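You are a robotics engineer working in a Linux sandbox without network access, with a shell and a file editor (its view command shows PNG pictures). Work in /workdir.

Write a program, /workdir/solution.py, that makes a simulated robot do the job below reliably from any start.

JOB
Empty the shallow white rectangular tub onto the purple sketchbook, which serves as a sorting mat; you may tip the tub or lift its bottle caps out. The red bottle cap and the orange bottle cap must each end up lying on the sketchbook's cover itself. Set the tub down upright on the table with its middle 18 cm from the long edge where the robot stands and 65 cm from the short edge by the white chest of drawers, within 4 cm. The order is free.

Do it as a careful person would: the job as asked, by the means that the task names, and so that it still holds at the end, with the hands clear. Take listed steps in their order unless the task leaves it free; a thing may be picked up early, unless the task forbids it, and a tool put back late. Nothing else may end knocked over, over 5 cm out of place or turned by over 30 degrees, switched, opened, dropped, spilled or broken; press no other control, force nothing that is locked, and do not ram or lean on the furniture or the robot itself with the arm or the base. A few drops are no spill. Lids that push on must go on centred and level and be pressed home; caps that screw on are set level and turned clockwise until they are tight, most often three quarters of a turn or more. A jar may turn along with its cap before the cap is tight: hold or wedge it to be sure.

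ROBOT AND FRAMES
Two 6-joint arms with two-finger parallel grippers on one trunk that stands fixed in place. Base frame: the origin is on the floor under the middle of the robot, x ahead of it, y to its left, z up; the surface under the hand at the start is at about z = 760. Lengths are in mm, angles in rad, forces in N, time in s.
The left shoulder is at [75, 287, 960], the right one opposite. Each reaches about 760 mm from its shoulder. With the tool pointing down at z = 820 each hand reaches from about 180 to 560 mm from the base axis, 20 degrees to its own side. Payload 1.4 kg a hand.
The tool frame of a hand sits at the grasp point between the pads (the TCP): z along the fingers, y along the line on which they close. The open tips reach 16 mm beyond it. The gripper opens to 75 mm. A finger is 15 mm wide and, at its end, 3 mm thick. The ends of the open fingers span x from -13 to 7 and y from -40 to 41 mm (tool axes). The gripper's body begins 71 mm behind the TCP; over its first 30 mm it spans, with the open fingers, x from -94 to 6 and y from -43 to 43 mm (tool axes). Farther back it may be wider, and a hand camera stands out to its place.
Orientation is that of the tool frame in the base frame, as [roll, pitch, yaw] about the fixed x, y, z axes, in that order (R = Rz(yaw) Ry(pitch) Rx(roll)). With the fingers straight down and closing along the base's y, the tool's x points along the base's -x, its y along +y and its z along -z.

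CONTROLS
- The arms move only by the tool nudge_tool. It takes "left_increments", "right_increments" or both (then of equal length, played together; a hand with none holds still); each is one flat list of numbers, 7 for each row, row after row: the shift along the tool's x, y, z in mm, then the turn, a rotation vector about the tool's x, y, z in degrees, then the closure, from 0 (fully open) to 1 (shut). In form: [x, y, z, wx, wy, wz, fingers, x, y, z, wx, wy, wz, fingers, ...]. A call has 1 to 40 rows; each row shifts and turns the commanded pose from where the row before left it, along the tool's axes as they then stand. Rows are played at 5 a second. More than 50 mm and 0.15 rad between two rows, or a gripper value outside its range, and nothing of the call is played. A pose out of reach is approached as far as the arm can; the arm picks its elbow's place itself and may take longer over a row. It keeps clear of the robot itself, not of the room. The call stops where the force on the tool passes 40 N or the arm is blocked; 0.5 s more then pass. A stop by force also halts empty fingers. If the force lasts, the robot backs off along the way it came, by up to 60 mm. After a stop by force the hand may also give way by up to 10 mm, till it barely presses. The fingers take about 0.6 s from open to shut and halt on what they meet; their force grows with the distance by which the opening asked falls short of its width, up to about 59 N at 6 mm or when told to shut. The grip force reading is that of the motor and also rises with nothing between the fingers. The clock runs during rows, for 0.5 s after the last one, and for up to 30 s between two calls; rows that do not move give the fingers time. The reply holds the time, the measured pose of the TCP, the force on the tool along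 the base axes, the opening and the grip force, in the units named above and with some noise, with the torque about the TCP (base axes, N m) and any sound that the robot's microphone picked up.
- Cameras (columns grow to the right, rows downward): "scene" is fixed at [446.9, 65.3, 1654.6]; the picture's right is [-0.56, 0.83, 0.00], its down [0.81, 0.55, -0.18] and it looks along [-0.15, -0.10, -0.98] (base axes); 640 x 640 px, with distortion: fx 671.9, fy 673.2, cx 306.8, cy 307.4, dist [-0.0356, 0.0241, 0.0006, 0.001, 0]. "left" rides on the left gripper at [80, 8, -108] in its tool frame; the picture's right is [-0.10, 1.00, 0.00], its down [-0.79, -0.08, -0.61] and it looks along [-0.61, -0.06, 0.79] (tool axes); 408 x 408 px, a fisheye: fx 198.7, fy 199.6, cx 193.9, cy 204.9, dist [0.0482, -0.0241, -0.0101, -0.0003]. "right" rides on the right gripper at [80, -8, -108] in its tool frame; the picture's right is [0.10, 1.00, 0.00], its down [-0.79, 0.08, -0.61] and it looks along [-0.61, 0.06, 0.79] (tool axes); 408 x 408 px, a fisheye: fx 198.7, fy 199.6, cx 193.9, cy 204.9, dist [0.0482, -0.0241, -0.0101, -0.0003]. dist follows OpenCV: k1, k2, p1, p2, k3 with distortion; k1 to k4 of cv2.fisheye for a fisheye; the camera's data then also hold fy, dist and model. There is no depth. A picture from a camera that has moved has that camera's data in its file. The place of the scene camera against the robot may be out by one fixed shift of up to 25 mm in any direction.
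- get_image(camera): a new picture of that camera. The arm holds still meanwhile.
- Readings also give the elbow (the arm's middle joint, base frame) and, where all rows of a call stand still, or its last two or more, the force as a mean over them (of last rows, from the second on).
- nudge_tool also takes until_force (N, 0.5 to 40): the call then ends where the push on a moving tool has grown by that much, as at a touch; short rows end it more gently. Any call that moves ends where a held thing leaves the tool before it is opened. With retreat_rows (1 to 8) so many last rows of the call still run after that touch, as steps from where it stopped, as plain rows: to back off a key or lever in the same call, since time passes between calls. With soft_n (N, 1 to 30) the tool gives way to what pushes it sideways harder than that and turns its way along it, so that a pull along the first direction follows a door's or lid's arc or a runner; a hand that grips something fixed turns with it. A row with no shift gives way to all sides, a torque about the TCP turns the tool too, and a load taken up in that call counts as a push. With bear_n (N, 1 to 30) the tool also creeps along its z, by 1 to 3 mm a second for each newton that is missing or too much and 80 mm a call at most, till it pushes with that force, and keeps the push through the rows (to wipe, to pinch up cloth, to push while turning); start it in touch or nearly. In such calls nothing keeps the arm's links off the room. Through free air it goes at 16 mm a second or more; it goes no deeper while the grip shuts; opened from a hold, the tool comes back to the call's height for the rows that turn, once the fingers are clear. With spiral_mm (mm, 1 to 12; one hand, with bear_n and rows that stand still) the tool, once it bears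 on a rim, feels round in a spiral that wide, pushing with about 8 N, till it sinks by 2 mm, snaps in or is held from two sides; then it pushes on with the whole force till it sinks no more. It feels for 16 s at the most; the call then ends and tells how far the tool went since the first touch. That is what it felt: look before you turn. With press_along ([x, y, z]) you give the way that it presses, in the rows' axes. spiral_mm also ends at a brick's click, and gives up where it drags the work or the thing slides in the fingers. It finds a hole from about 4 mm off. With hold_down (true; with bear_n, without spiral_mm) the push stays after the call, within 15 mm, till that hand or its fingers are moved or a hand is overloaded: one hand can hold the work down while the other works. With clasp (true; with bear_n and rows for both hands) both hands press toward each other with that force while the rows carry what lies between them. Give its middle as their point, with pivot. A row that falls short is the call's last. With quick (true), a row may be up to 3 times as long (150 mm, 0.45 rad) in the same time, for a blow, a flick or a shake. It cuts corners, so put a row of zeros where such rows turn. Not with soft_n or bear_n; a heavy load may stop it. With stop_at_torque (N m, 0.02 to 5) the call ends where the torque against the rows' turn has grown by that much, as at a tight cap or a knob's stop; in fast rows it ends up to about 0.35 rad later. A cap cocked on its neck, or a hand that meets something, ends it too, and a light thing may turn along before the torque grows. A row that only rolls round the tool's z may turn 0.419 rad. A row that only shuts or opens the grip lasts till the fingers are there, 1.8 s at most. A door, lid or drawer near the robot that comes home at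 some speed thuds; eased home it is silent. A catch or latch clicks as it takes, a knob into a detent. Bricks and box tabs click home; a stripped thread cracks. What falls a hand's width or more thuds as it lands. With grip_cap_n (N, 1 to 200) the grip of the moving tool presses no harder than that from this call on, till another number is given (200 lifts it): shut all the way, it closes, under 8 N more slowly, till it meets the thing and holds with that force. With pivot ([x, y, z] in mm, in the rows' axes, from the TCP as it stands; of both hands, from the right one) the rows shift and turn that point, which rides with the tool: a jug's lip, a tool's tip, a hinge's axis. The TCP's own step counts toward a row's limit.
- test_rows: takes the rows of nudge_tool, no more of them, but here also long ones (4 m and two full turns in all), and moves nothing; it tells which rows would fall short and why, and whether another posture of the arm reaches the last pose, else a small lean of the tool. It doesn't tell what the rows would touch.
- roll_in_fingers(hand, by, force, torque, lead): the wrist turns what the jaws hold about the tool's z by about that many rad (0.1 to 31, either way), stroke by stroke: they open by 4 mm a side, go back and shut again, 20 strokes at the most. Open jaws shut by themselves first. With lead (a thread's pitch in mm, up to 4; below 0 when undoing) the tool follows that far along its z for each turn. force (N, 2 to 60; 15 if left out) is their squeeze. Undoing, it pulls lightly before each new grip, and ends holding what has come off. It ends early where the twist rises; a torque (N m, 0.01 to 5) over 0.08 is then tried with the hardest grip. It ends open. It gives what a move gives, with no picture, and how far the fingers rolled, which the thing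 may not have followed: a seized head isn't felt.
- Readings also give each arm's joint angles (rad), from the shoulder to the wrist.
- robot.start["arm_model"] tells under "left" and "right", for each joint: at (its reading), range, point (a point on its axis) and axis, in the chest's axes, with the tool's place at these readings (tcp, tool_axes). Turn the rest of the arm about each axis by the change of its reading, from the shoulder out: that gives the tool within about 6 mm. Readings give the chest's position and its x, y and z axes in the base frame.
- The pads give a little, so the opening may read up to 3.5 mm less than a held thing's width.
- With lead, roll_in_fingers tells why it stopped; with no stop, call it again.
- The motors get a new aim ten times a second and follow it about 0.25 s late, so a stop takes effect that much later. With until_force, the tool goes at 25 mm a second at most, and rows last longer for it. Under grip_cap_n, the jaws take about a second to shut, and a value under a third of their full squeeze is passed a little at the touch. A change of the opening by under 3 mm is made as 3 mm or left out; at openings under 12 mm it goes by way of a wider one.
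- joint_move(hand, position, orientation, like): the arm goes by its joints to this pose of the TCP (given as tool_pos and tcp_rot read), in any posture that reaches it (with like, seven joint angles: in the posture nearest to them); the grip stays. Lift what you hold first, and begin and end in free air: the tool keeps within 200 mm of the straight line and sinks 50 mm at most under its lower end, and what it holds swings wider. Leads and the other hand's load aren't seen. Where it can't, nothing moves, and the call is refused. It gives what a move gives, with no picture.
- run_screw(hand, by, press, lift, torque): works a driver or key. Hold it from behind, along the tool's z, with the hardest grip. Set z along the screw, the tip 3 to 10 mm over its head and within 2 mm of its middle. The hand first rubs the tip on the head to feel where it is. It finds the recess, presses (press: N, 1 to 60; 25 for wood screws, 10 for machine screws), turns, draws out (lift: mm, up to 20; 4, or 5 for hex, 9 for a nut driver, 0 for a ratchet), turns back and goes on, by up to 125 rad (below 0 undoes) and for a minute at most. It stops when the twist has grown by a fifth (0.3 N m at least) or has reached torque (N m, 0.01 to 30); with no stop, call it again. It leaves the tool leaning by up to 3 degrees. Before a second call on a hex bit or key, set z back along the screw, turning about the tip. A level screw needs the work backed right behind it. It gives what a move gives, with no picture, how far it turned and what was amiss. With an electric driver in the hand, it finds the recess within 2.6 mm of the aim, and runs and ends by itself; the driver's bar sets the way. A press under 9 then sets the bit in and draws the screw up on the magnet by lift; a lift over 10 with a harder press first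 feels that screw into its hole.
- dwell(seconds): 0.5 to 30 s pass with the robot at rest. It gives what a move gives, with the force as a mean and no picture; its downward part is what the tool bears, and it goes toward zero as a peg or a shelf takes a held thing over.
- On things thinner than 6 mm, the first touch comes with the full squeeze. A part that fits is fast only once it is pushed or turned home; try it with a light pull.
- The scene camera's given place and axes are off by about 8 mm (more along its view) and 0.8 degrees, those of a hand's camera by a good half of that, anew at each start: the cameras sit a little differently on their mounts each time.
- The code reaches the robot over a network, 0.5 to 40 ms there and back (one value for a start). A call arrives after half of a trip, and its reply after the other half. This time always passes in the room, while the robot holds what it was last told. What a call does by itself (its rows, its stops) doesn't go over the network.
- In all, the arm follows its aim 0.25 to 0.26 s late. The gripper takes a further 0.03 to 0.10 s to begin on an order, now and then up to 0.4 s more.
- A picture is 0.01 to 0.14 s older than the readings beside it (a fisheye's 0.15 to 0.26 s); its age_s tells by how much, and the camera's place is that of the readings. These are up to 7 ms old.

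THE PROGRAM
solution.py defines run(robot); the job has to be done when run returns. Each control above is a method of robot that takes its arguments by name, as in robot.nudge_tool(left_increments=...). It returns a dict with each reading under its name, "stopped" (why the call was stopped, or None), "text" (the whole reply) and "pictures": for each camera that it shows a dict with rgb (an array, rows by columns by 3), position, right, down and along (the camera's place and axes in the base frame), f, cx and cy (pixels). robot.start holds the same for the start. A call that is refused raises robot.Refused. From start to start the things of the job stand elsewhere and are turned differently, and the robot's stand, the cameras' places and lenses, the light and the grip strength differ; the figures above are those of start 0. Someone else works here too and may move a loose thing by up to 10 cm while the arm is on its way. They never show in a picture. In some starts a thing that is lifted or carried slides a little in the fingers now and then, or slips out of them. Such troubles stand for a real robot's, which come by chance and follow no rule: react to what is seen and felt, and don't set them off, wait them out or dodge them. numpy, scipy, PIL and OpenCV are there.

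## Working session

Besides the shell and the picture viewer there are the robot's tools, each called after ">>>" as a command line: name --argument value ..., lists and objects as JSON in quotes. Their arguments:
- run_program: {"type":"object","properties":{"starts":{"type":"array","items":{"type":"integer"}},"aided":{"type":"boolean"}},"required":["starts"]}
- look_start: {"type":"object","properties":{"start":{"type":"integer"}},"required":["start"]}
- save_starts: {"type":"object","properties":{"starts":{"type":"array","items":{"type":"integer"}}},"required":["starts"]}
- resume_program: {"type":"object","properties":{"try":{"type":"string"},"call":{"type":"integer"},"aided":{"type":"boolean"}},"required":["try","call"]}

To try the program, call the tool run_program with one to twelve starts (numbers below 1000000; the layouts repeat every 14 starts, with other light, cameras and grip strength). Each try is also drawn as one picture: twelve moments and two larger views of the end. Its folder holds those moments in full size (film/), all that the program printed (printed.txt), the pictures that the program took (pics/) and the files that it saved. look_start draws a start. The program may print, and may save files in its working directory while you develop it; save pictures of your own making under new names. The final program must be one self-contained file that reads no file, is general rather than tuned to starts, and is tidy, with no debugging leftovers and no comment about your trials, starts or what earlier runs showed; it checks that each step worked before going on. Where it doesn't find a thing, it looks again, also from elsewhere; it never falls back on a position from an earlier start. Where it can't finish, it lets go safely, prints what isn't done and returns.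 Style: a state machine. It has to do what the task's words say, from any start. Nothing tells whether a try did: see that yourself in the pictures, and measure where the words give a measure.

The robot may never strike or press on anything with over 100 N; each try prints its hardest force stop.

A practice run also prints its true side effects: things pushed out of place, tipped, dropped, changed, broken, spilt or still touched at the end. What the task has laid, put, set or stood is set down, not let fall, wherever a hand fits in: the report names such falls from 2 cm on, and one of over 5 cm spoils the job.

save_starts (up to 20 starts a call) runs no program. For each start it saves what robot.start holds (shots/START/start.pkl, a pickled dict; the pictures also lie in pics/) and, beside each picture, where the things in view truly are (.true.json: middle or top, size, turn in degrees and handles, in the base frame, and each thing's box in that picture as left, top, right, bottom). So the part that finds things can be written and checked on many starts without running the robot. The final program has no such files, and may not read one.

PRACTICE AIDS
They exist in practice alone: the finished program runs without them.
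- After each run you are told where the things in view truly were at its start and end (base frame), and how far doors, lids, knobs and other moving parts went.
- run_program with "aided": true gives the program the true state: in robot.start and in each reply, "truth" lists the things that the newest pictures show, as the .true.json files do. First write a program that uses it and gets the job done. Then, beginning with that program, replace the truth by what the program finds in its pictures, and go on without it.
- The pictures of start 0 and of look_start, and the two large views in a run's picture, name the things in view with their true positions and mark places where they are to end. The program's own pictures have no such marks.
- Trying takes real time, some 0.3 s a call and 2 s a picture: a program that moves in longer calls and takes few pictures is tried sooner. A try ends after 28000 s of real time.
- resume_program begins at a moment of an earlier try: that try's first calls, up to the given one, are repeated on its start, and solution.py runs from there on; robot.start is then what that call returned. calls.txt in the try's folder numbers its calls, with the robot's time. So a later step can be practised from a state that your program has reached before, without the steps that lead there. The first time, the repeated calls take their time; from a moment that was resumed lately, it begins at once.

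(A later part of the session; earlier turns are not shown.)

```bash
cd /workdir; ls; ls dev; wc -l dev/main.py; cat dev/build.sh; cat dev/debug_tail.py; cat dev/mischief.py
```

```text
dev
pics
runs
shots
solution.py
start0
build.sh
debug_tail.py
explore2.py
geo.py
kin.py
last_plain.py
m0.png
m1.png
m2.png
main.py
masks.py
mischief.py
montage.py
ov.py
over.py
p1_head.py
p2_tail.py
show.py
t1.py
t2.py
t3.py
t4.py
t5.py
t6.py
t7.py
t8.py
t9.py
tips.py
truth.py
v1.py
v2.py
v3.py
v4.py
v5.py
1057 dev/main.py
#!/bin/bash
cd /workdir
if [ "$1" = final ]; then grep -v '# DBG$' dev/main.py > solution.py; else cat dev/main.py dev/debug_tail.py > solution.py; fi
python3 -c "import ast;ast.parse(open('solution.py').read())" && echo built


import pickle as _pickle
_LOG, _LINES, _T = [], [], [0.0, 0]


def dbg(*words):
    _LINES.append(f"{_T[1]:3d} {_T[0]:6.1f} " + " ".join(str(w) for w in words))


class _Logged:
    def __init__(self, robot):
        self._robot, self.start, self.Refused = robot, robot.start, robot.Refused
        _LOG.append(("start", {}, robot.start))

    def __getattr__(self, name):
        def call(**kw):
            reply = getattr(self._robot, name)(**kw)
            _LOG.append((name, kw, reply))
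            _T[1] += 1
            _T[0] = reply.get("time_s", _T[0])
            if reply.get("stopped"):
                dbg("STOPPED", reply["stopped"])
            for line in reply.get("text", "").splitlines():
                if "sound" in line or "heard" in line:
                    dbg("TEXT", line)
            return reply
        return call


_print = print


def print(*words):
    dbg("PRINT", *words)
    _print(*words)


def run(robot):
    np.set_printoptions(suppress=True, linewidth=200)
    try:
        Job(_Logged(robot)).run()
    finally:
        _pickle.dump(_LOG, open("log.pkl", "wb"))
        open("dbg.txt", "w").write("\n".join(_LINES) + "\n")


class _Slipping:
    """Test harness: loses what is carried, part of the way along."""
    def __init__(self, robot, job_box, caps=3, tubs=1):
        self._robot, self.start, self.Refused, self.box = robot, robot.start, robot.Refused, job_box
        self.rng = np.random.default_rng(int(abs(robot.start["pictures"]["scene"]["position"][0]) * 1000) + SEED)
        self.left = {"cap": caps, "tub": tubs}

    def get_image(self, **kw):
        return self._robot.get_image(**kw)

    def nudge_tool(self, **kw):
        job = self.box[0]
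        key = next(k for k in kw if k.endswith("increments"))
        rows = np.array(kw[key]).reshape(-1, 7)
        kind = "tub" if job.target is TUB else "cap"
        if job.carried_at is not None and len(rows) > 5 and np.abs(rows[:, :3].sum(0)).max() > 60 and self.left[kind] > 0:
            self.left[kind] -= 1
            rows = np.repeat(rows * [.5, .5, .5, .5, .5, .5, 1], 2, axis=0)[:40]
            n = int(np.clip(self.rng.uniform(*SPAN) * len(rows), 1, len(rows) - 1))
            side = key.split("_")[0]
            r = self._robot.nudge_tool(**{key: rows[:n].ravel().tolist()})
            dbg("MISCHIEF slip at", r[f"{side}_tool_pos"])
            wide = 1 - (r[f"{side}_opening"] + 14) / 75
            self._robot.nudge_tool(**{key: [0, 0, 0, 0, 0, 0, wide] * 2})
            return self._robot.nudge_tool(**{key: rows[n:].ravel().tolist()})
        return self._robot.nudge_tool(**kw)


SEED, SPAN = 0, (0.15, 0.65)


def run(robot):
    np.set_printoptions(suppress=True, linewidth=200)
    box = []
    try:
        box.append(Job(_Logged(_Slipping(robot, box))))
        box[0].run()
    finally:
        _pickle.dump(_LOG, open("log.pkl", "wb"))
        open("dbg.txt", "w").write("\n".join(_LINES) + "\n")
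```

```bash
cd /workdir; sed -n 1,520p dev/main.py
```

```text
"""Empty the white tub onto the purple sketchbook and set the tub down at its place.

The scene camera finds the things roughly. The hand cameras, calibrated on the fingertips,
measure them closely and also show how the hand is truly tilted. Each cap is lifted out and
laid on the cover; then the tub is pinched by a wall and carried to the place that is measured
from the table's edges. Lengths are in mm, angles in rad, places in the robot's base frame.
"""
from copy import copy
from dataclasses import dataclass, replace
from enum import Enum, auto
from functools import lru_cache
from itertools import product

import cv2
import numpy as np
from scipy.optimize import least_squares
from scipy.spatial.transform import Rotation

# The table. The chest of drawers stands by the short edge on the robot's left.
TABLE_Z = 760.0
TABLE_TRIM = 12.0           # width of the wooden border round the blue top
FROM_LONG_EDGE = 180.0
FROM_SHORT_EDGE = 650.0

# The gripper, in tool axes.
FINGERTIP = np.array([7.0, 0.0, 16.0])      # the corner of the tips that the hand camera sees
PAD = np.array([0.0, 0.0, 12.0])            # the middle of the pads' lowest part
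CAMERA = np.array([80.0, 0.0, -108.0])
FULL_OPENING = 75.0

# Heights of the fingertips.
HOVER_Z = TABLE_Z + 58
TRAVEL_Z = TABLE_Z + 55
CARRY_Z = TABLE_Z + 42      # a cap just clears the tub's rim
PINCH_Z = TABLE_Z + 10
TUB_LIFT = 20.0

# Speeds (mm/s), grips (N) and gaps.
FAST, CARRYING, SLOW, GENTLE = 170.0, 80.0, 60.0, 30.0
ROW_TIME, ROW_TURN = 0.2, 0.1
CAP_GRIP, TUB_GRIP = 14.0, 22.0
PINCH_OPENING = 34.0
RELEASE_GAP = 16.0
ROOM = 12.0                 # a gap that is wide enough
CLEAR_OF_TRUNK = 170.0      # the least x for a hand or its camera
LEANS = tuple(np.radians([0, 8, 15, 22, 29, 35]))
BEST_LEAN = np.radians(15)

# Places for the left hand; the right one's are mirrored.
PARKING = ((260, 340, 950), (240, 450, 980))
LOOKOUTS = ((300, 150, 960), (430, 170, 960), (400, 330, 960))
CALIBRATION_PLACES = ((320, 330), (370, 290), (320, 250), (380, 370))
WORK_AREA = np.array([480.0, 0.0])

MAX_TRIES = 6
MAX_SETBACKS = 16

# How far a hand may truly be tilted and raised against its readings, and tilts to start from.
TILT_DOUBT, HEIGHT_DOUBT = 0.07, 5.0
TRIAL_TILTS = ((0, 0, 0), (0.12, 0, 0), (-0.12, 0, 0), (0, 0.12, 0), (0, -0.12, 0))

UP = np.array([0.0, 0.0, 1.0])
GRAZING = 0.36              # slope of a line of sight below which colours and places mislead


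def turn(vector):
    """The rotation matrix of a rotation vector."""
    return cv2.Rodrigues(np.asarray(vector, float))[0]


def turn_vector(matrix):
    return Rotation.from_matrix(matrix).as_rotvec()


def heading(angle):
    return np.array([np.cos(angle), np.sin(angle)])


def at_height(xy, z):
    xy = np.asarray(xy, float)
    return np.concatenate([xy, np.full(xy.shape[:-1] + (1,), z)], axis=-1)


def apart(a, b):
    """The level distance between two places."""
    return float(np.hypot(a[0] - b[0], a[1] - b[1]))


def square_grid(half, step):
    count = int(np.ceil(half / step))
    ticks = np.arange(-count, count + 1) * step
    return np.stack(np.meshgrid(ticks, ticks, indexing="ij"), axis=-1)


# ---------------------------------------------------------------------------- the things

@dataclass(frozen=True)
class Shape:
    name: str
    length: float
    width: float
    height: float
    colour: str
    against: tuple          # colours that show where the thing is not
    coloured_from: float    # height from which it has its colour
    is_round: bool = False


TUB = Shape("tub", 150, 105, 30, "pale", ("blue", "purple"), 0)
BOOK = Shape("sketchbook", 210, 148, 13, "purple", ("blue", "pale"), 13)
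RED = Shape("red cap", 30, 30, 12, "red", ("blue", "purple", "pale"), 0, True)
ORANGE = Shape("orange cap", 31, 31, 17, "orange", ("blue", "purple", "pale"), 0, True)
CAPS = (RED, ORANGE)
SHAPES = (TUB, BOOK, *CAPS)
TUB_WALL = 2.0
LEAST_SEEN = {TUB: 0.35, BOOK: 0.35, RED: 0.65, ORANGE: 0.65}


@dataclass(frozen=True)
class Thing:
    shape: Shape
    xy: np.ndarray
    yaw: float = 0.0        # direction of its length
    base: float = TABLE_Z

    @property
    def top(self):
        return self.base + self.shape.height

    @property
    def axes(self):
        return np.array([heading(self.yaw), heading(self.yaw + np.pi / 2)])

    def distance(self, xy):
        """How far places lie outside the footprint; below zero inside it."""
        offset = np.asarray(xy)[..., :2] - self.xy
        if self.shape.is_round:
            return np.linalg.norm(offset, axis=-1) - self.shape.width / 2
        beyond = np.abs(offset @ self.axes.T) - [self.shape.length / 2, self.shape.width / 2]
        return np.linalg.norm(np.maximum(beyond, 0), axis=-1) + np.minimum(beyond.max(axis=-1), 0)

    def miss(self, origin, rays):
        """How far rays pass outside the coloured body; zero for those that graze it."""
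        levels = np.unique(np.linspace(self.base + self.shape.coloured_from, self.top, 7))
        return np.min([self.distance(meet_level(origin, rays, z)) for z in levels], axis=0)


def meet_level(origin, rays, z):
    return origin[:2] + rays[:, :2] * ((z - origin[2]) / np.minimum(rays[:, 2], -0.02))[:, None]


# ---------------------------------------------------------------------------- seeing

def colour_masks(rgb):
    """The masks of the colours, and for each thing's colour the two that meet at its outline."""
    smooth = cv2.GaussianBlur(rgb.astype(np.float32) / 255, (0, 0), 0.7)
    hue, saturation, value = cv2.split(cv2.cvtColor(smooth, cv2.COLOR_RGB2HSV))
    bluish = (hue > 178) & (hue < 225) & (saturation > 0.5)
    table = value[bluish & (value > 0.08)]
    value = value / (np.median(table) if table.size else 0.5)
    lit = value > 0.2
    blue = lit & bluish
    purple = lit & (hue > 245) & (hue < 325) & (saturation > 0.22) & (saturation < 0.7)
    pale = (value > 0.52) & (saturation < 0.42) & ~purple
    reddish = lit & ((hue > 340) | (hue < 10)) & (saturation > 0.35)
    orangish = lit & (hue > 13) & (hue < 36) & (saturation > 0.45)
    pages = cv2.dilate(purple.astype(np.uint8), np.ones((17, 17))) > 0
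    masks = {"blue": blue, "purple": purple, "pale": pale,
             "red": reddish & (saturation > 0.45), "orange": orangish & (saturation > 0.56),
             "wood": lit & (hue > 15) & (hue < 50) & (saturation > 0.3)}
    outlines = {"purple": (purple, blue | pale), "pale": (pale & ~pages, blue),
                "red": (reddish, ~reddish), "orange": (orangish, ~orangish)}
    return masks, outlines


def border(inner, outer, gap=3.5):
    """The pixels, to half a pixel, where one mask gives way to another."""
    to_inner, to_outer = (cv2.distanceTransform((~mask).astype(np.uint8), cv2.DIST_L2, 5)
                          for mask in (inner, outer))
    side, near = to_inner < to_outer, to_inner + to_outer <= gap
    across = np.argwhere((side[:, 1:] != side[:, :-1]) & near[:, 1:] & near[:, :-1]) + [0, 0.5]
    along = np.argwhere((side[1:] != side[:-1]) & near[1:] & near[:-1]) + [0.5, 0]
    return np.vstack([across, along])[:, ::-1]


class View:
    """A picture, its colours and the pose of the camera that took it. `offset` corrects the
    camera's given place; `hand` is the TCP of the hand that carries it."""

    def __init__(self, picture, offset, hand=None):
        self.rgb = picture["rgb"]
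        axes = np.column_stack([picture["right"], picture["down"], picture["along"]])
        self.position = self.read_position = np.array(picture["position"]) + offset
        self.axes = self.read_axes = Rotation.from_matrix(axes).as_matrix()
        self.hand, self.tilt, self.rise = hand, np.zeros(3), 0.0
        self.fisheye = picture.get("model") == "fisheye"
        self.dist = np.array(picture.get("dist", np.zeros(5)), float)
        self.lens = np.array([[picture["f"], 0, picture["cx"]],
                              [0, picture.get("fy", picture["f"]), picture["cy"]], [0, 0, 1]])
        self.masks, outlines = colour_masks(self.rgb)
        self.borders = {colour: self.rays(border(*pair)) @ self.axes for colour, pair in outlines.items()}

    def corrected(self, tilt, rise):
        """The view as it is if the hand is truly tilted (a rotation vector) and raised so much."""
        view, rotation = copy(self), turn(tilt)
        view.tilt, view.rise = np.array(tilt, float), rise
        view.position = self.hand + rotation @ (self.read_position - self.hand) + rise * UP
        view.axes = rotation @ self.read_axes
        return view

    def pixels(self, points):
        """Where points show in the picture; far outside it for those out of view."""
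        x, y, depth = np.moveaxis((points - self.position) @ self.axes, -1, 0)
        ahead = np.hypot(x, y) < 2.5 * depth
        x, y = (np.where(ahead, v / np.maximum(depth, 1e-6), 0) for v in (x, y))
        k, r2 = self.dist, x * x + y * y + 1e-12
        if self.fisheye:
            angle = np.arctan(np.sqrt(r2))
            scale = angle * np.polyval([*k[::-1], 1], angle ** 2) / np.sqrt(r2)
            x, y = x * scale, y * scale
        else:
            scale = np.polyval([k[4], k[1], k[0], 1], r2)
            x, y = (x * scale + 2 * k[2] * x * y + k[3] * (r2 + 2 * x * x),
                    y * scale + 2 * k[3] * x * y + k[2] * (r2 + 2 * y * y))
        pixels = np.stack([x, y], axis=-1) * np.diag(self.lens)[:2] + self.lens[:2, 2]
        return np.where(ahead[..., None], pixels, -1e3)

    def rays(self, pixels):
        if len(pixels) == 0:
            return np.zeros((0, 3))
        undistort = cv2.fisheye.undistortPoints if self.fisheye else cv2.undistortPoints
        flat = undistort(np.array(pixels, float).reshape(-1, 1, 2), self.lens, self.dist)
        rays = at_height(flat.reshape(-1, 2), 1.0) @ self.axes.T
        return rays / np.linalg.norm(rays, axis=1, keepdims=True)

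    def evidence(self, shape, base, grid):
        """For a grid of places: 1 where the thing may stand, -1 where it doesn't, 0 if hidden."""
        votes = self.masks[shape.colour].astype(np.float32) - np.any([self.masks[c] for c in shape.against], axis=0)
        maps = [cv2.remap(votes, self.pixels(at_height(grid, base + z)).astype(np.float32), None,
                          cv2.INTER_LINEAR) for z in (shape.coloured_from, shape.height)]
        steep = np.linalg.norm(grid - self.position[:2], axis=-1) < (self.position[2] - base) / GRAZING
        return np.minimum(*maps) * steep

    def search(self, shape, base, around, radius, yaws):
        """The pose within a radius and with one of these yaws that suits the picture best."""
        step, rim = max(2.0, shape.width / 32), shape.width / 5
        half = np.hypot(shape.length, shape.width) / 2 + rim
        grid, patch = square_grid(radius + half, step), square_grid(half, step)
        evidence = self.evidence(shape, base, grid + around)
        away = np.linalg.norm(grid, axis=-1) / radius
        handicap = np.where(away > 1, 9.0, 0.15 * away)
        best, found = -np.inf, None
        for yaw in [0.0] if shape.is_round else yaws:
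            distance = Thing(shape, np.zeros(2), yaw).distance(patch)
            kernel = np.where(distance < 0, 1.0, -1.0 * (distance < rim)) / np.sum(distance < 0)
            score = cv2.filter2D(evidence, -1, kernel, borderType=cv2.BORDER_CONSTANT) - handicap
            peak = np.unravel_index(np.argmax(score), score.shape)
            if score[peak] > best:
                best, found = score[peak], Thing(shape, around + grid[peak], yaw, base)
        return found

    def agreement(self, thing):
        """The share of a thing that is seen, and the share that the picture contradicts."""
        shape = thing.shape
        grid = thing.xy + square_grid(shape.length, shape.width / 30)
        evidence, distance = self.evidence(shape, thing.base, grid), thing.distance(grid)
        inside, around = evidence[distance < -2], evidence[(distance > 3) & (distance < shape.width / 4)]
        return np.mean(inside > 0.5), max(np.mean(inside < -0.5), np.mean(around > 0.5))

    def outline(self, thing, within):
        """Rays through the thing's outline, with the pixels that a mm makes on each."""
        rays = self.borders[thing.shape.colour] @ self.axes.T
        rays = rays[(rays[:, 2] < -GRAZING) & (np.abs(thing.miss(self.position, rays)) < within)]
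        if thing.shape.is_round:        # a wall of the tub may hide the near side
            reach = np.linalg.norm(meet_level(self.position, rays, thing.top) - self.position[:2], axis=1)
            rays = rays[reach > apart(thing.xy, self.position) - thing.shape.width / 6]
        return rays, self.lens[0, 0] * np.abs(rays[:, 2]) ** 1.5 / (self.position[2] - thing.top)

    def fit(self, thing, free=0):
        """Fit a thing to its outline, and with it the first `free` of the hand's two tilts and
        its height. Returns the thing and the view that goes with it."""
        hand = np.array([*self.tilt[:2], self.rise])
        doubt = np.array([30, 30, 0.3, TILT_DOUBT, TILT_DOUBT, HEIGHT_DOUBT])[:3 + free]
        x = np.r_[0, 0, 0, hand[:free]]

        def posed(x):
            roll, pitch, rise = *x[3:], *hand[free:]
            view = self.corrected([roll, pitch, 0], rise) if free else self
            return replace(thing, xy=thing.xy + x[:2], yaw=thing.yaw + x[2]), view

        for within, softness in ((22.0, 6.0), (14.0, 3.0), (7.0, 1.5)):
            moved, view = posed(x)
            rays, scale = view.outline(moved, within)
            stride = max(1, len(rays) // 200)
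            rays, scale = rays[::stride] @ view.axes, scale[::stride]

            def residuals(x):
                moved, view = posed(x)
                error = moved.miss(view.position, rays @ view.axes.T) * scale / softness
                return np.r_[x / doubt, 0.5 * softness * np.sign(error) * np.sqrt(np.log1p(error ** 2))]

            x = least_squares(residuals, x, x_scale=doubt, max_nfev=25).x
        return posed(x)

    def confirms(self, thing):
        seen, contradicted = self.agreement(thing)
        return seen > LEAST_SEEN[thing.shape] and contradicted < 0.2

    def support(self, thing):
        """How many pixels of the outline lie where the thing has it."""
        rays, scale = self.outline(thing, 7.0)
        return np.sum(np.abs(thing.miss(self.position, rays)) * scale < 1.5)

    def table_edge(self, outward, near):
        """The place on a table edge that is nearest to `near`, or None if the edge isn't seen.
        `outward` is roughly the direction in which the edge faces."""
        rays = self.rays(border(self.masks["blue"], self.masks["wood"], gap=5.0))
        points = meet_level(self.position, rays[rays[:, 2] < -0.35], TABLE_Z)
        if len(points) < 40:
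            return None
        votes = []
        for angle in outward + np.radians(np.arange(-30, 30.1, 0.5)):
            offsets = np.sort(points @ heading(angle))
            counts = np.searchsorted(offsets, offsets + 8) - np.arange(len(offsets))
            votes.append((counts.max(), angle, offsets[counts.argmax()] + 4))
        _, angle, offset = max(votes)
        points = points[np.abs(points @ heading(angle) - offset) < 6]
        middle = points.mean(axis=0)
        along, normal = np.linalg.svd(points - middle, full_matrices=False)[2]
        if len(points) < 40 or np.ptp(np.percentile(points @ along, [10, 90])) < 80:
            return None
        normal = normal * np.sign(normal @ heading(outward))
        return middle + along * ((near - middle) @ along) + normal * TABLE_TRIM

    def fingertip(self, expected):
        """The pixel of a fingertip's point, or None unless it shows clearly against the table."""
        left, top = np.round(expected).astype(int) - 22
        window = np.s_[top:top + 52, left:left + 44]
        blue = cv2.GaussianBlur(self.rgb[window][..., 2].astype(np.float32), (0, 0), 0.6)
        blue = cv2.resize(blue, None, fx=4, fy=4, interpolation=cv2.INTER_CUBIC)
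        dark = blue < (np.percentile(blue, 3) + np.median(blue[:88])) / 2
        count, labels, stats, _ = cv2.connectedComponentsWithStats(dark.astype(np.uint8))
        if count < 2:
            return None
        rows, columns = np.nonzero(labels == 1 + np.argmax(stats[1:, cv2.CC_STAT_AREA]))
        point = columns[rows < rows.min() + 12]
        tip = np.array([left + (point.mean() + 0.5) / 4 - 0.5, top + rows.min() / 4 - 0.5])
        column, row = np.round(tip).astype(int)
        clear = self.masks["blue"][row - 7:row - 2, column - 6:column + 7].mean() > 0.9
        return tip if clear and np.ptp(point) < 36 else None


# ---------------------------------------------------------------------------- the arms

class Setback(Exception):
    """A step didn't work out."""


def tool_rotation(yaw, lean):
    """Fingers down, leaning forward by `lean`, with `yaw` as the forward direction."""
    return turn([0, 0, yaw]) @ turn([0, -lean, 0]) @ np.diag([-1.0, 1.0, -1.0])


@lru_cache
def hand_points(opening):
    """Points on the fingers and under the camera, in tool axes."""
    fingers = [(x, side * (opening / 2 + y), FINGERTIP[2] - up)
               for up in range(0, 45, 7)
               for x in np.linspace(FINGERTIP[0], -4 - 1.05 * up, 5)
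               for y in (0, 3 + 0.2 * up) for side in (-1, 1)]
    return np.vstack([fingers, CAMERA + np.array([[18, -20, 8], [18, 20, 8]])])


class Chain:
    """An arm's joints, to tell which poses it reaches with room to spare."""

    def __init__(self, start, side):
        model = start["arm_model"][side]
        chest, origin = np.array(start["chest axes"]).T, np.array(start["chest position"])
        used = [i for i, axis in enumerate(model["axis"]) if any(axis)]
        self.at = np.array(model["at"])[used]
        self.low, self.high = (np.array(model["range"])[used] + [0.1, -0.1]).T
        self.low[2] = 0.55              # the elbow stays bent
        self.points = np.array(model["point"])[used] @ chest.T + origin
        self.axes = np.array(model["axis"])[used] @ chest.T
        self.position = chest @ model["tcp"] + origin
        self.rotation = chest @ np.array(model["tool_axes"]).T

    def bearing(self, xy):
        return np.arctan2(xy[1] - self.points[0, 1], xy[0] - self.points[0, 0])

    def reaches(self, position, rotation):
        if min(position[0], (position + rotation @ CAMERA)[0]) < CLEAR_OF_TRUNK:
            return False
        angles = self.at.copy()
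        for _ in range(25):
            spin, offset, axes, points = np.eye(3), np.zeros(3), [], []
            for point, axis, change in zip(self.points, self.axes, angles - self.at):
                axes.append(spin @ axis)
                points.append(spin @ point + offset)
                spin = spin @ turn(axis * change)
                offset = points[-1] - spin @ point
            tcp = spin @ self.position + offset
            error = np.r_[position - tcp, 200 * turn_vector(rotation @ (spin @ self.rotation).T)]
            if np.linalg.norm(error) < 1:
                return True
            jacobian = np.vstack([np.cross(axes, tcp - np.array(points)).T, 200 * np.array(axes).T])
            step = np.linalg.solve(jacobian.T @ jacobian + 100 * np.eye(6), jacobian.T @ error)
            angles = np.clip(angles + step / max(1, np.abs(step).max() / 0.5), self.low, self.high)
        return False


class Arm:
    """One arm. Its poses are the motors' readings, corrected by the tilt and the height that
    its camera last showed."""

    def __init__(self, robot, side):
        self.robot, self.side = robot, side
        self.outward = 1 if side == "left" else -1
        self.chain = Chain(robot.start, side)
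        self.tilt, self.rise = np.zeros(3), 0.0
        self.camera_offset = np.zeros(3)
        self.closure = 0.0
        self.read(robot.start)
        self.aim_here()

    def read(self, reply):
        self.read_position = np.array(reply[f"{self.side}_tool_pos"], float)
        self.read_rotation = Rotation.from_euler("xyz", reply[f"{self.side}_tcp_rot"]).as_matrix()
        self.opening = reply[f"{self.side}_opening"]

    def aim_here(self):
        self.aim_position, self.aim_rotation = self.read_position, self.read_rotation

    @property
    def position(self):
        return self.read_position + self.rise * UP

    @property
    def rotation(self):
        return turn(self.tilt) @ self.read_rotation

    @property
    def pad(self):
        return self.position + self.rotation @ PAD

    @property
    def tip_height(self):
        return (self.position + self.rotation @ FINGERTIP)[2]

    def reaches(self, position, rotation):
        return self.chain.reaches(position - self.rise * UP, turn(-self.tilt) @ rotation)

    def play(self, rows, **options):
        for first in range(0, len(rows), 40):
            flat = [float(v) for row in rows[first:first + 40] for v in (*row, self.closure)]
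            reply = self.robot.nudge_tool(**{f"{self.side}_increments": flat}, **options)
            self.read(reply)
            dbg("      ", self.side[0], "aim", self.aim_position.round(1), "read-aim", (self.read_position - self.aim_position).round(1), "tip", round(self.tip_height, 1), "open", self.opening, "F", reply[f"{self.side}_contact_force"])  # DBG
            if reply["stopped"]:
                self.aim_here()
                raise Setback(reply["stopped"])

    def nudge(self, shift, spin=np.zeros(3), speed=SLOW):
        """Shift the aim (base axes) and turn it (tool axes), then come to rest."""
        count = int(np.ceil(max(1, np.linalg.norm(shift) / (ROW_TIME * speed), np.linalg.norm(spin) / ROW_TURN)))
        rows = []
        for _ in range(count):
            rows.append(np.r_[shift @ self.aim_rotation, np.degrees(spin)] / count)
            self.aim_rotation = self.aim_rotation @ turn(spin / count)
        self.aim_position = self.aim_position + shift
        self.play(rows + [np.zeros(6)])

    def move(self, position, rotation=None, speed=SLOW):
        wanted = self.aim_rotation if rotation is None else turn(-self.tilt) @ rotation
        self.nudge(position - self.rise * UP - self.aim_position,
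                   turn_vector(self.aim_rotation.T @ wanted), speed)
        if np.linalg.norm(self.position - position) > 25:
            self.aim_here()
            raise Setback(f"the {self.side} hand fell short of {position.round()}")

    def settle(self, position, within=1.5):
        """Work off what friction leaves of the way to a place."""
        for _ in range(4):
            error = position - self.position
            lead = self.aim_position + error - (position - self.rise * UP)
            if np.linalg.norm(error) < within or np.linalg.norm(lead) > 16:
                return
            self.nudge(error)

    def lift(self, tip_height):
        """Go straight up until the fingertips are at least this high."""
        if self.tip_height < tip_height:
            goal = self.position + (tip_height - self.tip_height) * UP
            self.move(goal)
            self.settle(goal, within=3)

    def touch_down(self, drop):
        """Go down until the tool rests lightly on something that lies about `drop` below it."""
        expected = self.read_position[2] - drop
        self.nudge((expected - 4 - self.aim_position[2]) * UP, speed=GENTLE)
        while self.read_position[2] > expected - 20:
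            before = self.read_position[2]
            if before - self.aim_position[2] > 20:
                break
            self.nudge(-4 * UP, speed=GENTLE)
            if before - self.read_position[2] < 1.2 and self.read_position[2] - self.aim_position[2] > 10:
                break
        self.nudge(max(0.0, self.read_position[2] - self.aim_position[2] - 5) * UP)

    def open_to(self, opening):
        self.closure = 1 - min(opening, FULL_OPENING) / FULL_OPENING
        self.play([np.zeros(6)] * 2)

    def shut(self, force):
        self.closure = 1.0
        self.play([np.zeros(6)] * 4, grip_cap_n=force)

    def park(self, place=PARKING[0]):
        goal = np.array(place) * [1, self.outward, 1]
```

```bash
cd /workdir; sed -n 520,1057p dev/main.py
```

```text
        goal = np.array(place) * [1, self.outward, 1]
        if np.linalg.norm(self.position - goal) > 20:
            self.lift(TRAVEL_Z)
            self.move(goal, tool_rotation(0, 0), FAST)

    def view(self):
        picture = self.robot.get_image(camera=self.side)["pictures"][self.side]
        view = View(picture, self.read_rotation @ self.camera_offset, self.read_position)
        return view.corrected(self.tilt, self.rise)

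    def calibrate(self):
        """Find where the camera sits from where it sees the open fingertips."""
        view = self.view()
        tips = [self.position + self.rotation @ (FINGERTIP + [0, side * (self.opening / 2 + 2), 0])
                for side in (-1, 1)]
        pixels = [view.fingertip(view.pixels(tip)) for tip in tips]
        if any(pixel is None for pixel in pixels):
            return False
        across = np.array([np.eye(3) - np.outer(ray, ray) for ray in view.rays(pixels)])
        sides = np.concatenate([a @ (tip - view.position) for a, tip in zip(across, tips)])
        offset = np.linalg.lstsq(np.vstack(across), sides, rcond=None)[0]
        if np.abs(np.vstack(across) @ offset - sides).max() > 1.5 or np.linalg.norm(offset) > 25:
            return False
        self.camera_offset = self.camera_offset + offset @ self.rotation
        return True


# ---------------------------------------------------------------------------- the job

@dataclass(frozen=True)
class Hold:
    """A way to hold the hand at a place."""
    arm: Arm
    xy: np.ndarray
    yaw: float
    lean: float
    opening: float

    @property
    def rotation(self):
        return tool_rotation(self.yaw, self.lean)

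    def position(self, tip_height):
        """The TCP's place with the pads over xy and the fingertips at this height."""
        pad, tip = self.rotation @ PAD, self.rotation @ FINGERTIP
        return at_height(self.xy - pad[:2], tip_height - tip[2])

    def reachable(self):
        return all(self.arm.reaches(self.position(z), self.rotation) for z in (HOVER_Z, TABLE_Z))

    def clearance(self, tip_height, things):
        """The least gap between the hand and these things, the tub being hollow."""
        points = self.position(tip_height) + hand_points(self.opening) @ self.rotation.T
        gaps = [ROOM]
        for thing in things:
            distance = thing.distance(points[points[:, 2] < thing.top + 4])
            within = thing.shape is TUB and thing.distance(self.xy) < 0
            gaps.extend(-distance - TUB_WALL if within else distance)
        return min(gaps)


def cheapest_reachable(costed_holds):
    return next((hold for _, hold in sorted(costed_holds, key=lambda pair: pair[0]) if hold.reachable()), None)


class State(Enum):
    CALIBRATE = auto()
    MEASURE_TABLE = auto()
    SURVEY = auto()
    APPROACH_CAP = auto()
    GRIP_CAP = auto()
    CARRY_CAP = auto()
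    LAY_CAP = auto()
    APPROACH_TUB = auto()
    GRIP_TUB = auto()
    CARRY_TUB = auto()
    SET_TUB = auto()
    LET_GO = auto()
    FINISH = auto()


class Job:
    """The state machine. Each state is the method of its name, which returns the next state or
    raises Setback; a setback leads through LET_GO to a new survey."""

    def __init__(self, robot):
        self.robot = robot
        self.left, self.right = self.arms = Arm(robot, "left"), Arm(robot, "right")
        self.things = {}                    # where each thing was last seen
        self.missing = set(SHAPES)          # what the last survey didn't find
        self.scene_shift = np.zeros(2)      # from the scene camera's places to the hands'
        self.scene_tub = None
        self.goal = None
        self.tries = {shape: 0 for shape in (TUB, *CAPS)}
        self.target = None                  # the shape that is being moved
        self.hold = None
        self.carried_at = None              # how far the held thing's foot is below the fingertips
        self.destination = None             # where the tub is being taken
        self.pinch = None                   # the view and the tub when the fingers shut on it
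        self.setbacks = 0

    def run(self):
        state = State.CALIBRATE
        while state is not State.FINISH:
            try:
                dbg("--", state.name)  # DBG
                state = getattr(self, state.name.lower())()
            except (Setback, self.robot.Refused) as trouble:
                print(f"{state.name}: {trouble}")
                self.setbacks += 1
                stuck = state is State.LET_GO and self.setbacks > MAX_SETBACKS
                state = State.FINISH if stuck else State.LET_GO
        self.report()

    # -- finding things

    def floor_at(self, xy):
        """The height of what a cap would lie on at this place."""
        for shape, height in ((TUB, TUB_WALL), (BOOK, BOOK.height)):
            if shape in self.things and self.things[shape].distance(xy) < 0:
                return TABLE_Z + height
        return TABLE_Z

    def spot(self, view, shape):
        """A thing's rough pose. A hand's camera seeks it near where it was; the tub is first
        sought round the caps, since other things are as white."""
        last, yaws = self.things.get(shape), np.radians(np.arange(0, 180, 5))
        if last is not None and view.hand is not None and shape not in self.missing:
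            around, radius, yaws = last.xy, 140, last.yaw + np.radians(np.arange(-30, 31, 5))
        elif shape is TUB:
            last = last or next((self.things[cap] for cap in CAPS if cap in self.things), None)
            around, radius = (last.xy, 140) if last else (WORK_AREA, 150)
        else:
            around, radius = WORK_AREA, 500
        if not shape.is_round:
            return view.search(shape, TABLE_Z, around, radius, yaws)
        rough = view.search(shape, self.floor_at(around), around, radius, yaws)
        return view.search(shape, self.floor_at(rough.xy), rough.xy, 40, yaws)

    def measure(self, view, shapes):
        """Note the poses of those of these things that a view shows; returns their shapes."""
        found = set()
        for shape in shapes:
            thing, _ = view.fit(self.spot(view, shape))
            if view.confirms(thing):
                self.things[shape] = thing
                found.add(shape)
        dbg("   measured", view.hand is not None, [(s.name, self.things[s].xy.round(1).tolist(), round(np.degrees(self.things[s].yaw)), self.things[s].base) for s in shapes if s in found], np.degrees(view.tilt).round(1), round(view.rise, 1))  # DBG
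        return found

    def true_view(self, arm):
        """A hand's view, with the tilt and the height at which the tub or the sketchbook,
        whichever is nearer, shows in its true shape. The arm is corrected likewise.
        The flat sketchbook tells the tilt alone."""
        view = arm.view()
        near = {shape: self.things[shape].distance(arm.pad) for shape in (TUB, BOOK) if shape in self.things}
        for shape in sorted(near, key=near.get):
            trials = [view.corrected(tilt, arm.rise) for tilt in TRIAL_TILTS]
            fits = [trial.fit(self.spot(trial, shape), free=3 if shape is TUB else 2) for trial in trials]
            fits = [(trial.support(thing), trial) for thing, trial in fits if trial.confirms(thing)]
            if fits:
                _, view = max(fits, key=lambda fit: fit[0])
                arm.tilt, arm.rise = view.tilt, view.rise
                break
        return view

    def look(self, arm, shapes):
        """Measure things with a hand's camera. The tub also ties the scene camera to the hands."""
        found = self.measure(self.true_view(arm), shapes)
        if TUB in found and self.scene_tub is not None:
            change = self.things[TUB].xy - self.scene_tub
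            if np.linalg.norm(self.scene_shift + change) < 45:
                self.scene_shift = self.scene_shift + change
                for shape in self.things.keys() - found:
                    self.things[shape] = replace(self.things[shape], xy=self.things[shape].xy + change)
        self.scene_tub = None
        return found

    def look_from_above(self):
        view = View(self.robot.get_image(camera="scene")["pictures"]["scene"], at_height(self.scene_shift, 0.0))
        if TUB not in self.things:
            self.measure(view, CAPS)
        found = self.measure(view, SHAPES)
        self.scene_tub = self.things[TUB].xy if TUB in found else None
        return found

    def others(self, shape):
        return [thing for thing in self.things.values() if thing.shape is not shape]

    def near(self, xy):
        return [shape for shape in SHAPES if shape in self.things and self.things[shape].distance(xy) < 55]

    def on_cover(self, shape):
        if self.missing & {shape, BOOK}:
            return False
        cap = self.things[shape]
        return (self.things[BOOK].distance(cap.xy) < -shape.width / 2 - 2
                and all(other.distance(cap.xy) > 8 for other in self.others(shape) if other.shape is not BOOK))

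    def tub_error(self):
        return np.inf if TUB in self.missing or self.goal is None else apart(self.things[TUB].xy, self.goal)

    # -- planning

    def laying_room(self, xy):
        """The gap that the cap would keep at these places from the cover's edge and other things."""
        gaps = [-thing.distance(xy) if thing.shape is BOOK else thing.distance(xy) - 8
                for thing in self.others(self.target)]
        return np.min(gaps, axis=0) - self.target.width / 2

    def plan_laying(self, arm, lean, leans=()):
        """A hold over a free place well within the cover, if need be with one of `leans`."""
        book, options = self.things[BOOK], []
        obstacles = [thing for thing in self.others(self.target) if thing.shape is not BOOK]
        places = (book.xy + square_grid(BOOK.length / 2, 16) @ book.axes).reshape(-1, 2)
        for xy, room in zip(places, self.laying_room(places)):
            for new_lean in {lean, *leans} if room > 8 else ():
                hold = Hold(arm, xy, arm.chain.bearing(xy), new_lean, self.target.width + RELEASE_GAP)
                clearance = hold.clearance(book.top, obstacles)
                if clearance > 5:
                    options.append((0.2 * apart(xy, arm.chain.points[0]) - min(room, 28) - clearance
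                                    + 150 * abs(new_lean - lean), hold))
        return cheapest_reachable(options)

    def plan_relay(self, arm, lean):
        """A hold over a free place on the table from which the other arm can take the cap."""
        options = []
        for xy in (self.goal + [-20, 120] + square_grid(100, 25)).reshape(-1, 2):
            room = min(thing.distance(xy) for thing in self.others(self.target))
            if room > 50 and abs(xy[0] - self.goal[0]) < 70:
                options.append((abs(xy[1]) - min(room, 80),
                                Hold(arm, xy, arm.chain.bearing(xy), lean, self.target.width + RELEASE_GAP)))
        return cheapest_reachable(options)

    def cap_clearance(self, hold):
        cap = self.things[self.target]
        return hold.clearance(cap.base, [thing for thing in self.others(self.target) if thing.top > cap.base])

    def plan_cap_grip(self):
        """A hold on the cap that leaves room round the fingers and suits the laying as well."""
        cap, options = self.things[self.target], []
        for arm, lean in product(self.arms, LEANS):
            laying = self.plan_laying(arm, lean)
            margin = -self.things[BOOK].distance(laying.xy) if laying else 0
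            cost = 30 * abs(lean - BEST_LEAN) - 0.8 * min(margin, 40) + (60 if arm is self.right and not laying else 0)
            for yaw, gap in product(np.radians(np.arange(-120, 121, 10)), (6, 9, 12)):
                hold = Hold(arm, cap.xy, yaw, lean, cap.shape.width + 2 * gap)
                room = min(self.cap_clearance(hold), gap)
                if room > -2:
                    options.append((cost + 8 * abs(yaw - arm.chain.bearing(cap.xy)) - 6 * min(room, 9) - 0.3 * gap, hold))
        return cheapest_reachable(options)

    def wall_hold(self, arm, wall, yaw, lean):
        """A hold on the middle of the wall that faces the direction `wall`, nearest to `yaw`."""
        tub = self.things[TUB]
        quarter = round((wall - tub.yaw) / (np.pi / 2))
        facing = tub.yaw + quarter * np.pi / 2
        half = (TUB.width if quarter % 2 else TUB.length) / 2 - TUB_WALL / 2
        along = facing + np.pi / 2
        along += np.pi * round((yaw - along) / np.pi)
        return Hold(arm, tub.xy + half * heading(facing), along, lean, PINCH_OPENING)

    def plan_tub_grip(self):
        """A hold on a wall and where it can take the tub: to the goal, or else halfway."""
        tub = self.things[TUB]
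        for share in (1.0, 0.5):
            way, options = share * (self.goal - tub.xy), []
            for arm, quarter, aside, lean in product(self.arms, range(4), (-0.8, 0.8), LEANS):
                bearing = arm.chain.bearing(tub.xy)
                hold = self.wall_hold(arm, tub.yaw + quarter * np.pi / 2, bearing + aside, lean)
                there = replace(hold, xy=hold.xy + way)
                clearance = min(h.clearance(PINCH_Z, self.others(TUB)) for h in (hold, there))
                if clearance > 2 and there.reachable():
                    options.append((30 * abs(lean - BEST_LEAN) + 8 * abs(hold.yaw - bearing) - 2 * clearance
                                    + 0.1 * apart(hold.xy, tub.xy) + 0.05 * apart(there.xy, arm.chain.points[0]), hold))
            hold = cheapest_reachable(options)
            if hold:
                return hold, tub.xy + way
        return None, None

    def plan_tub_way(self, start):
        """The places by which the tub's middle goes: straight, or round the sketchbook."""
        tub, end = self.things[TUB], self.destination
        body = (square_grid(1, 0.25).reshape(-1, 2) * [TUB.length / 2, TUB.width / 2]) @ tub.axes

        def room(via):
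            places = np.vstack([np.linspace(start, via, 10), np.linspace(via, end, 10)])[:, None] + body
            return min(ROOM, *(thing.distance(places).min() for thing in self.others(TUB)))

        nearer = min(start[0], end[0])
        vias = [(start + end) / 2, np.array([start[0], end[1]]), np.array([end[0], start[1]]),
                np.array([nearer - 25, (start[1] + end[1]) / 2])]
        return max(vias, key=lambda via: round(room(via) / 3)), end

    # -- the states

    def calibrate(self):
        for arm in self.arms:
            arm.open_to(FULL_OPENING)
            for x, y in CALIBRATION_PLACES:
                arm.move(np.array([x, y * arm.outward, TRAVEL_Z + 20]), tool_rotation(0, 0), FAST)
                if arm.calibrate():
                    break
            else:
                print(f"the {arm.side} camera doesn't show its fingertips; its given place has to do")
        return State.MEASURE_TABLE

    def find_edge(self, arm, outward):
        """A place on the table edge facing `outward`, and the view; measured from close by."""
        for _ in range(6):
            view = arm.view()
            place = view.table_edge(outward, arm.position[:2])
            if place is None:
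                xy = arm.position[:2] + 70 * heading(outward)
            else:
                xy = place - 25 * heading(outward)
            xy[0] = max(xy[0], CLEAR_OF_TRUNK + CAMERA[0] + 10)
            if place is not None and apart(xy, arm.position) < 25:
                return place
            arm.move(at_height(xy, TRAVEL_Z + 5), tool_rotation(0, 0), FAST)
        raise Setback("an edge of the table isn't to be seen")

    def measure_table(self):
        short = self.find_edge(self.left, np.pi / 2)
        corner = self.find_edge(self.left, np.pi)
        self.right.move(at_height([self.right.position[0], short[1] - FROM_SHORT_EDGE], TRAVEL_Z + 5), speed=FAST)
        long = self.find_edge(self.right, np.pi)
        along = (corner - long) / apart(corner, long)
        inward = np.array([along[1], -along[0]])
        self.goal = long + FROM_LONG_EDGE * inward + ((short - long) @ along - FROM_SHORT_EDGE) * along
        print(f"the tub's place is at {self.goal.round()}")
        return State.SURVEY

    def survey(self):
        self.missing = set(SHAPES)
        for place in PARKING:
            for arm in self.arms:
                arm.park(place)
            self.missing -= self.look_from_above()
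            if not self.missing:
                break
        for arm, place in product(self.arms, LOOKOUTS):
            if self.missing:
                arm.park(place)
                self.missing -= self.look(arm, [shape for shape in SHAPES if shape in self.missing])
                arm.park()
        for shape in CAPS:
            if not (self.missing & {shape, BOOK} or self.on_cover(shape)) and self.begin(shape):
                return State.APPROACH_CAP
        if TUB not in self.missing and self.tub_error() > 22 and self.begin(TUB):
            return State.APPROACH_TUB
        return State.FINISH

    def begin(self, shape):
        self.target, self.hold = shape, None
        self.tries[shape] += 1
        return self.tries[shape] <= MAX_TRIES

    def hover(self, hold):
        """Bring a hand over a hold, the other one being out of the way."""
        if hold is None:
            raise Setback(f"no hand can take the {self.target.name} where it is")
        if self.hold is not None and self.hold.arm is not hold.arm:
            self.hold.arm.park()
        self.hold = hold
        dbg("   hold", hold.arm.side, hold.xy.round(), round(np.degrees(hold.yaw)), round(np.degrees(hold.lean)), hold.opening)  # DBG
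        hold.arm.move(hold.position(HOVER_Z), hold.rotation, FAST)
        if abs(hold.arm.opening - hold.opening) > 3:
            hold.arm.open_to(hold.opening)
        if self.target not in self.look(hold.arm, self.near(hold.xy)):
            raise Setback(f"the {self.target.name} isn't under the hand")
        return self.things[self.target]

    def approach_cap(self):
        for _ in range(4):
            cap = self.hover(self.plan_cap_grip())
            hold = replace(self.hold, xy=cap.xy)
            if apart(cap.xy, self.hold.xy) < 15 and self.cap_clearance(hold) > -2 and hold.reachable():
                self.hold = hold
                return State.GRIP_CAP
        raise Setback(f"the hand doesn't get over the {self.target.name}")

    def cap_offset(self, arm):
        """Measure the cap between the open fingers; returns the way from the pads to it."""
        view, last = arm.view(), self.things[self.target]
        cap, _ = view.fit(last)
        if len(view.outline(cap, 2.0)[0]) < 20 or apart(cap.xy, last.xy) > 18:
            raise Setback(f"the {cap.shape.name} isn't between the fingers")
        self.things[cap.shape] = cap
        return cap.xy - arm.pad[:2]

    def grip_cap(self):
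        hold, arm, cap = self.hold, self.hold.arm, self.things[self.target]
        arm.move(hold.position(HOVER_Z - 8), hold.rotation)
        arm.settle(hold.position(HOVER_Z - 12), within=3)
        arm.move(hold.position(cap.top))
        offset = self.cap_offset(arm)
        for again in range(3):
            arm.nudge(at_height(offset, 14.0 if again else 0.0))
            arm.touch_down(arm.tip_height - cap.base)
            if arm.tip_height > cap.base + 8:
                raise Setback(f"the fingers don't get down beside the {cap.shape.name}")
            off = arm.tip_height - cap.base  # DBG
            arm.rise += cap.base - arm.tip_height
            offset = self.cap_offset(arm)
            dbg("touch", round(off, 1), "offset", (at_height(offset, 0) @ arm.rotation).round(1))  # DBG
            if np.linalg.norm(offset) < 3:
                break
        arm.shut(CAP_GRIP)
        self.carried_at = 0.0
        self.check_cap_held()
        return State.CARRY_CAP

    def check_cap_held(self):
        if not self.target.width - 8 < self.hold.arm.opening < self.target.width + 4:
            raise Setback(f"the {self.target.name} isn't in the fingers")

    def carry_cap(self):
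        """Bring the cap over the cover or, if that is out of this arm's reach, to the other arm."""
        arm = self.hold.arm
        arm.lift(CARRY_Z)
        for _ in range(4):
            self.check_cap_held()
            laying = self.plan_laying(arm, self.hold.lean, LEANS)
            self.hold = laying or self.plan_relay(arm, self.hold.lean) or self.hold
            dbg("   laying", bool(laying), self.hold.xy.round(), round(np.degrees(self.hold.yaw)), round(np.degrees(self.hold.lean)))  # DBG
            arm.move(self.hold.position(CARRY_Z), self.hold.rotation, CARRYING)
            if laying is None:
                return State.LAY_CAP
            planned = self.laying_room(laying.xy)
            if BOOK not in self.look(arm, [shape for shape in self.near(laying.xy) if shape is not self.target]):
                self.look_from_above()
            elif self.laying_room(arm.pad[:2]) > min(planned - 4, 15):
                return State.LAY_CAP
        raise Setback("no place on the cover is under the hand")

    def lay_cap(self):
        arm = self.hold.arm
        self.check_cap_held()
        floor = self.floor_at(arm.pad)
        arm.touch_down(arm.tip_height - floor)
        dbg("laid", self.target.name, arm.pad.round(), "touch", round(arm.tip_height - floor, 1), "margin", -self.things[BOOK].distance(arm.pad).round())  # DBG
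        self.things[self.target] = Thing(self.target, arm.pad[:2], base=floor)
        self.release(self.target.width + RELEASE_GAP)
        return State.SURVEY

    def release(self, opening):
        self.hold.arm.open_to(opening)
        self.carried_at = None
        self.hold.arm.lift(HOVER_Z)

    def approach_tub(self):
        for _ in range(4):
            planned, self.destination = self.plan_tub_grip()
            before = self.things[TUB]
            tub = self.hover(planned)
            if self.tub_error() < 12:
                return State.SURVEY
            wall = np.arctan2(*(planned.xy - before.xy)[::-1])
            hold = self.wall_hold(planned.arm, wall, planned.yaw, planned.lean)
            if apart(hold.xy, planned.xy) < 20 and abs(hold.yaw - planned.yaw) < 0.15 and hold.reachable():
                self.hold = hold
                return State.GRIP_TUB
        raise Setback("the hand doesn't get over the tub's wall")

    def grip_tub(self):
        hold, arm = self.hold, self.hold.arm
        arm.move(hold.position(HOVER_Z - 8), hold.rotation)
        arm.settle(hold.position(HOVER_Z - 12), within=3)
        arm.move(hold.position(PINCH_Z))
        arm.settle(hold.position(PINCH_Z), within=2)
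        if arm.tip_height > PINCH_Z + 6:
            raise Setback("the fingers don't get down beside the tub's wall")
        self.carried_at = arm.tip_height - TABLE_Z
        arm.shut(TUB_GRIP)
        if arm.opening > TUB_WALL + 4:
            raise Setback("the fingers don't shut on the tub's wall")
        view = arm.view()
        tub, _ = view.fit(self.things[TUB])
        dbg("pinch", arm.opening, round(self.carried_at, 1), tub.xy.round(), np.round(view.agreement(tub), 2), round(tub.distance(arm.pad), 1))  # DBG
        if not view.confirms(tub) or abs(tub.distance(arm.pad)) > 10:
            raise Setback("the tub's wall isn't between the fingers")
        self.things[TUB], self.pinch = tub, (view, tub)
        return State.CARRY_TUB

    def check_tub_held(self):
        """A tub that is held fast shows in the hand's camera just as it did at the pinch."""
        then, tub = self.pinch
        now = self.hold.arm.view()
        now.position, now.axes = then.position, then.axes
        dbg("held", np.round(now.agreement(tub), 2), np.round(then.agreement(tub), 2), round(self.hold.arm.tip_height - TABLE_Z - self.carried_at, 1))  # DBG
        if now.agreement(tub)[1] > then.agreement(tub)[1] + 0.1:
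            raise Setback("the tub has slid in the fingers")

    def carry_tub(self):
        arm, start = self.hold.arm, self.things[TUB].xy
        standing = arm.position
        arm.lift(arm.tip_height + TUB_LIFT)
        for xy in self.plan_tub_way(start):
            self.check_tub_held()
            arm.move(standing + at_height(xy - start, TUB_LIFT), speed=CARRYING)
            self.things[TUB] = replace(self.things[TUB], xy=xy)
        return State.SET_TUB

    def set_tub(self):
        arm = self.hold.arm
        arm.touch_down(arm.tip_height - self.carried_at - TABLE_Z)
        dbg("set", round(arm.tip_height - self.carried_at - TABLE_Z, 1))  # DBG
        self.release(PINCH_OPENING)
        self.look(arm, (TUB,))
        return State.SURVEY

    def let_go(self):
        """Set down whatever a hand still holds, open it and take the hands away."""
        if self.carried_at is not None:
            arm = self.hold.arm
            floor = self.floor_at(arm.pad) if self.target.is_round else TABLE_Z
            drop, self.carried_at = arm.tip_height - self.carried_at - floor, None
            if self.target is TUB or arm.opening > 8:
                arm.touch_down(drop)
        for arm in self.arms:
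            if arm.closure == 1:
                arm.open_to(arm.opening + (PINCH_OPENING if self.target is TUB else RELEASE_GAP))
            arm.park()
        if self.setbacks > MAX_SETBACKS:
            return State.FINISH
        return State.CALIBRATE if self.goal is None else State.SURVEY

    def report(self):
        undone = [f"the {shape.name} isn't seen lying on the sketchbook" for shape in CAPS if not self.on_cover(shape)]
        if self.tub_error() > 40:
            undone.append("the tub isn't seen at its place")
        print("NOT DONE: " + "; ".join(undone) if undone else
              f"done: both caps lie on the sketchbook, the tub stands {self.tub_error():.0f} mm from its place")


def run(robot):
    Job(robot).run()
```

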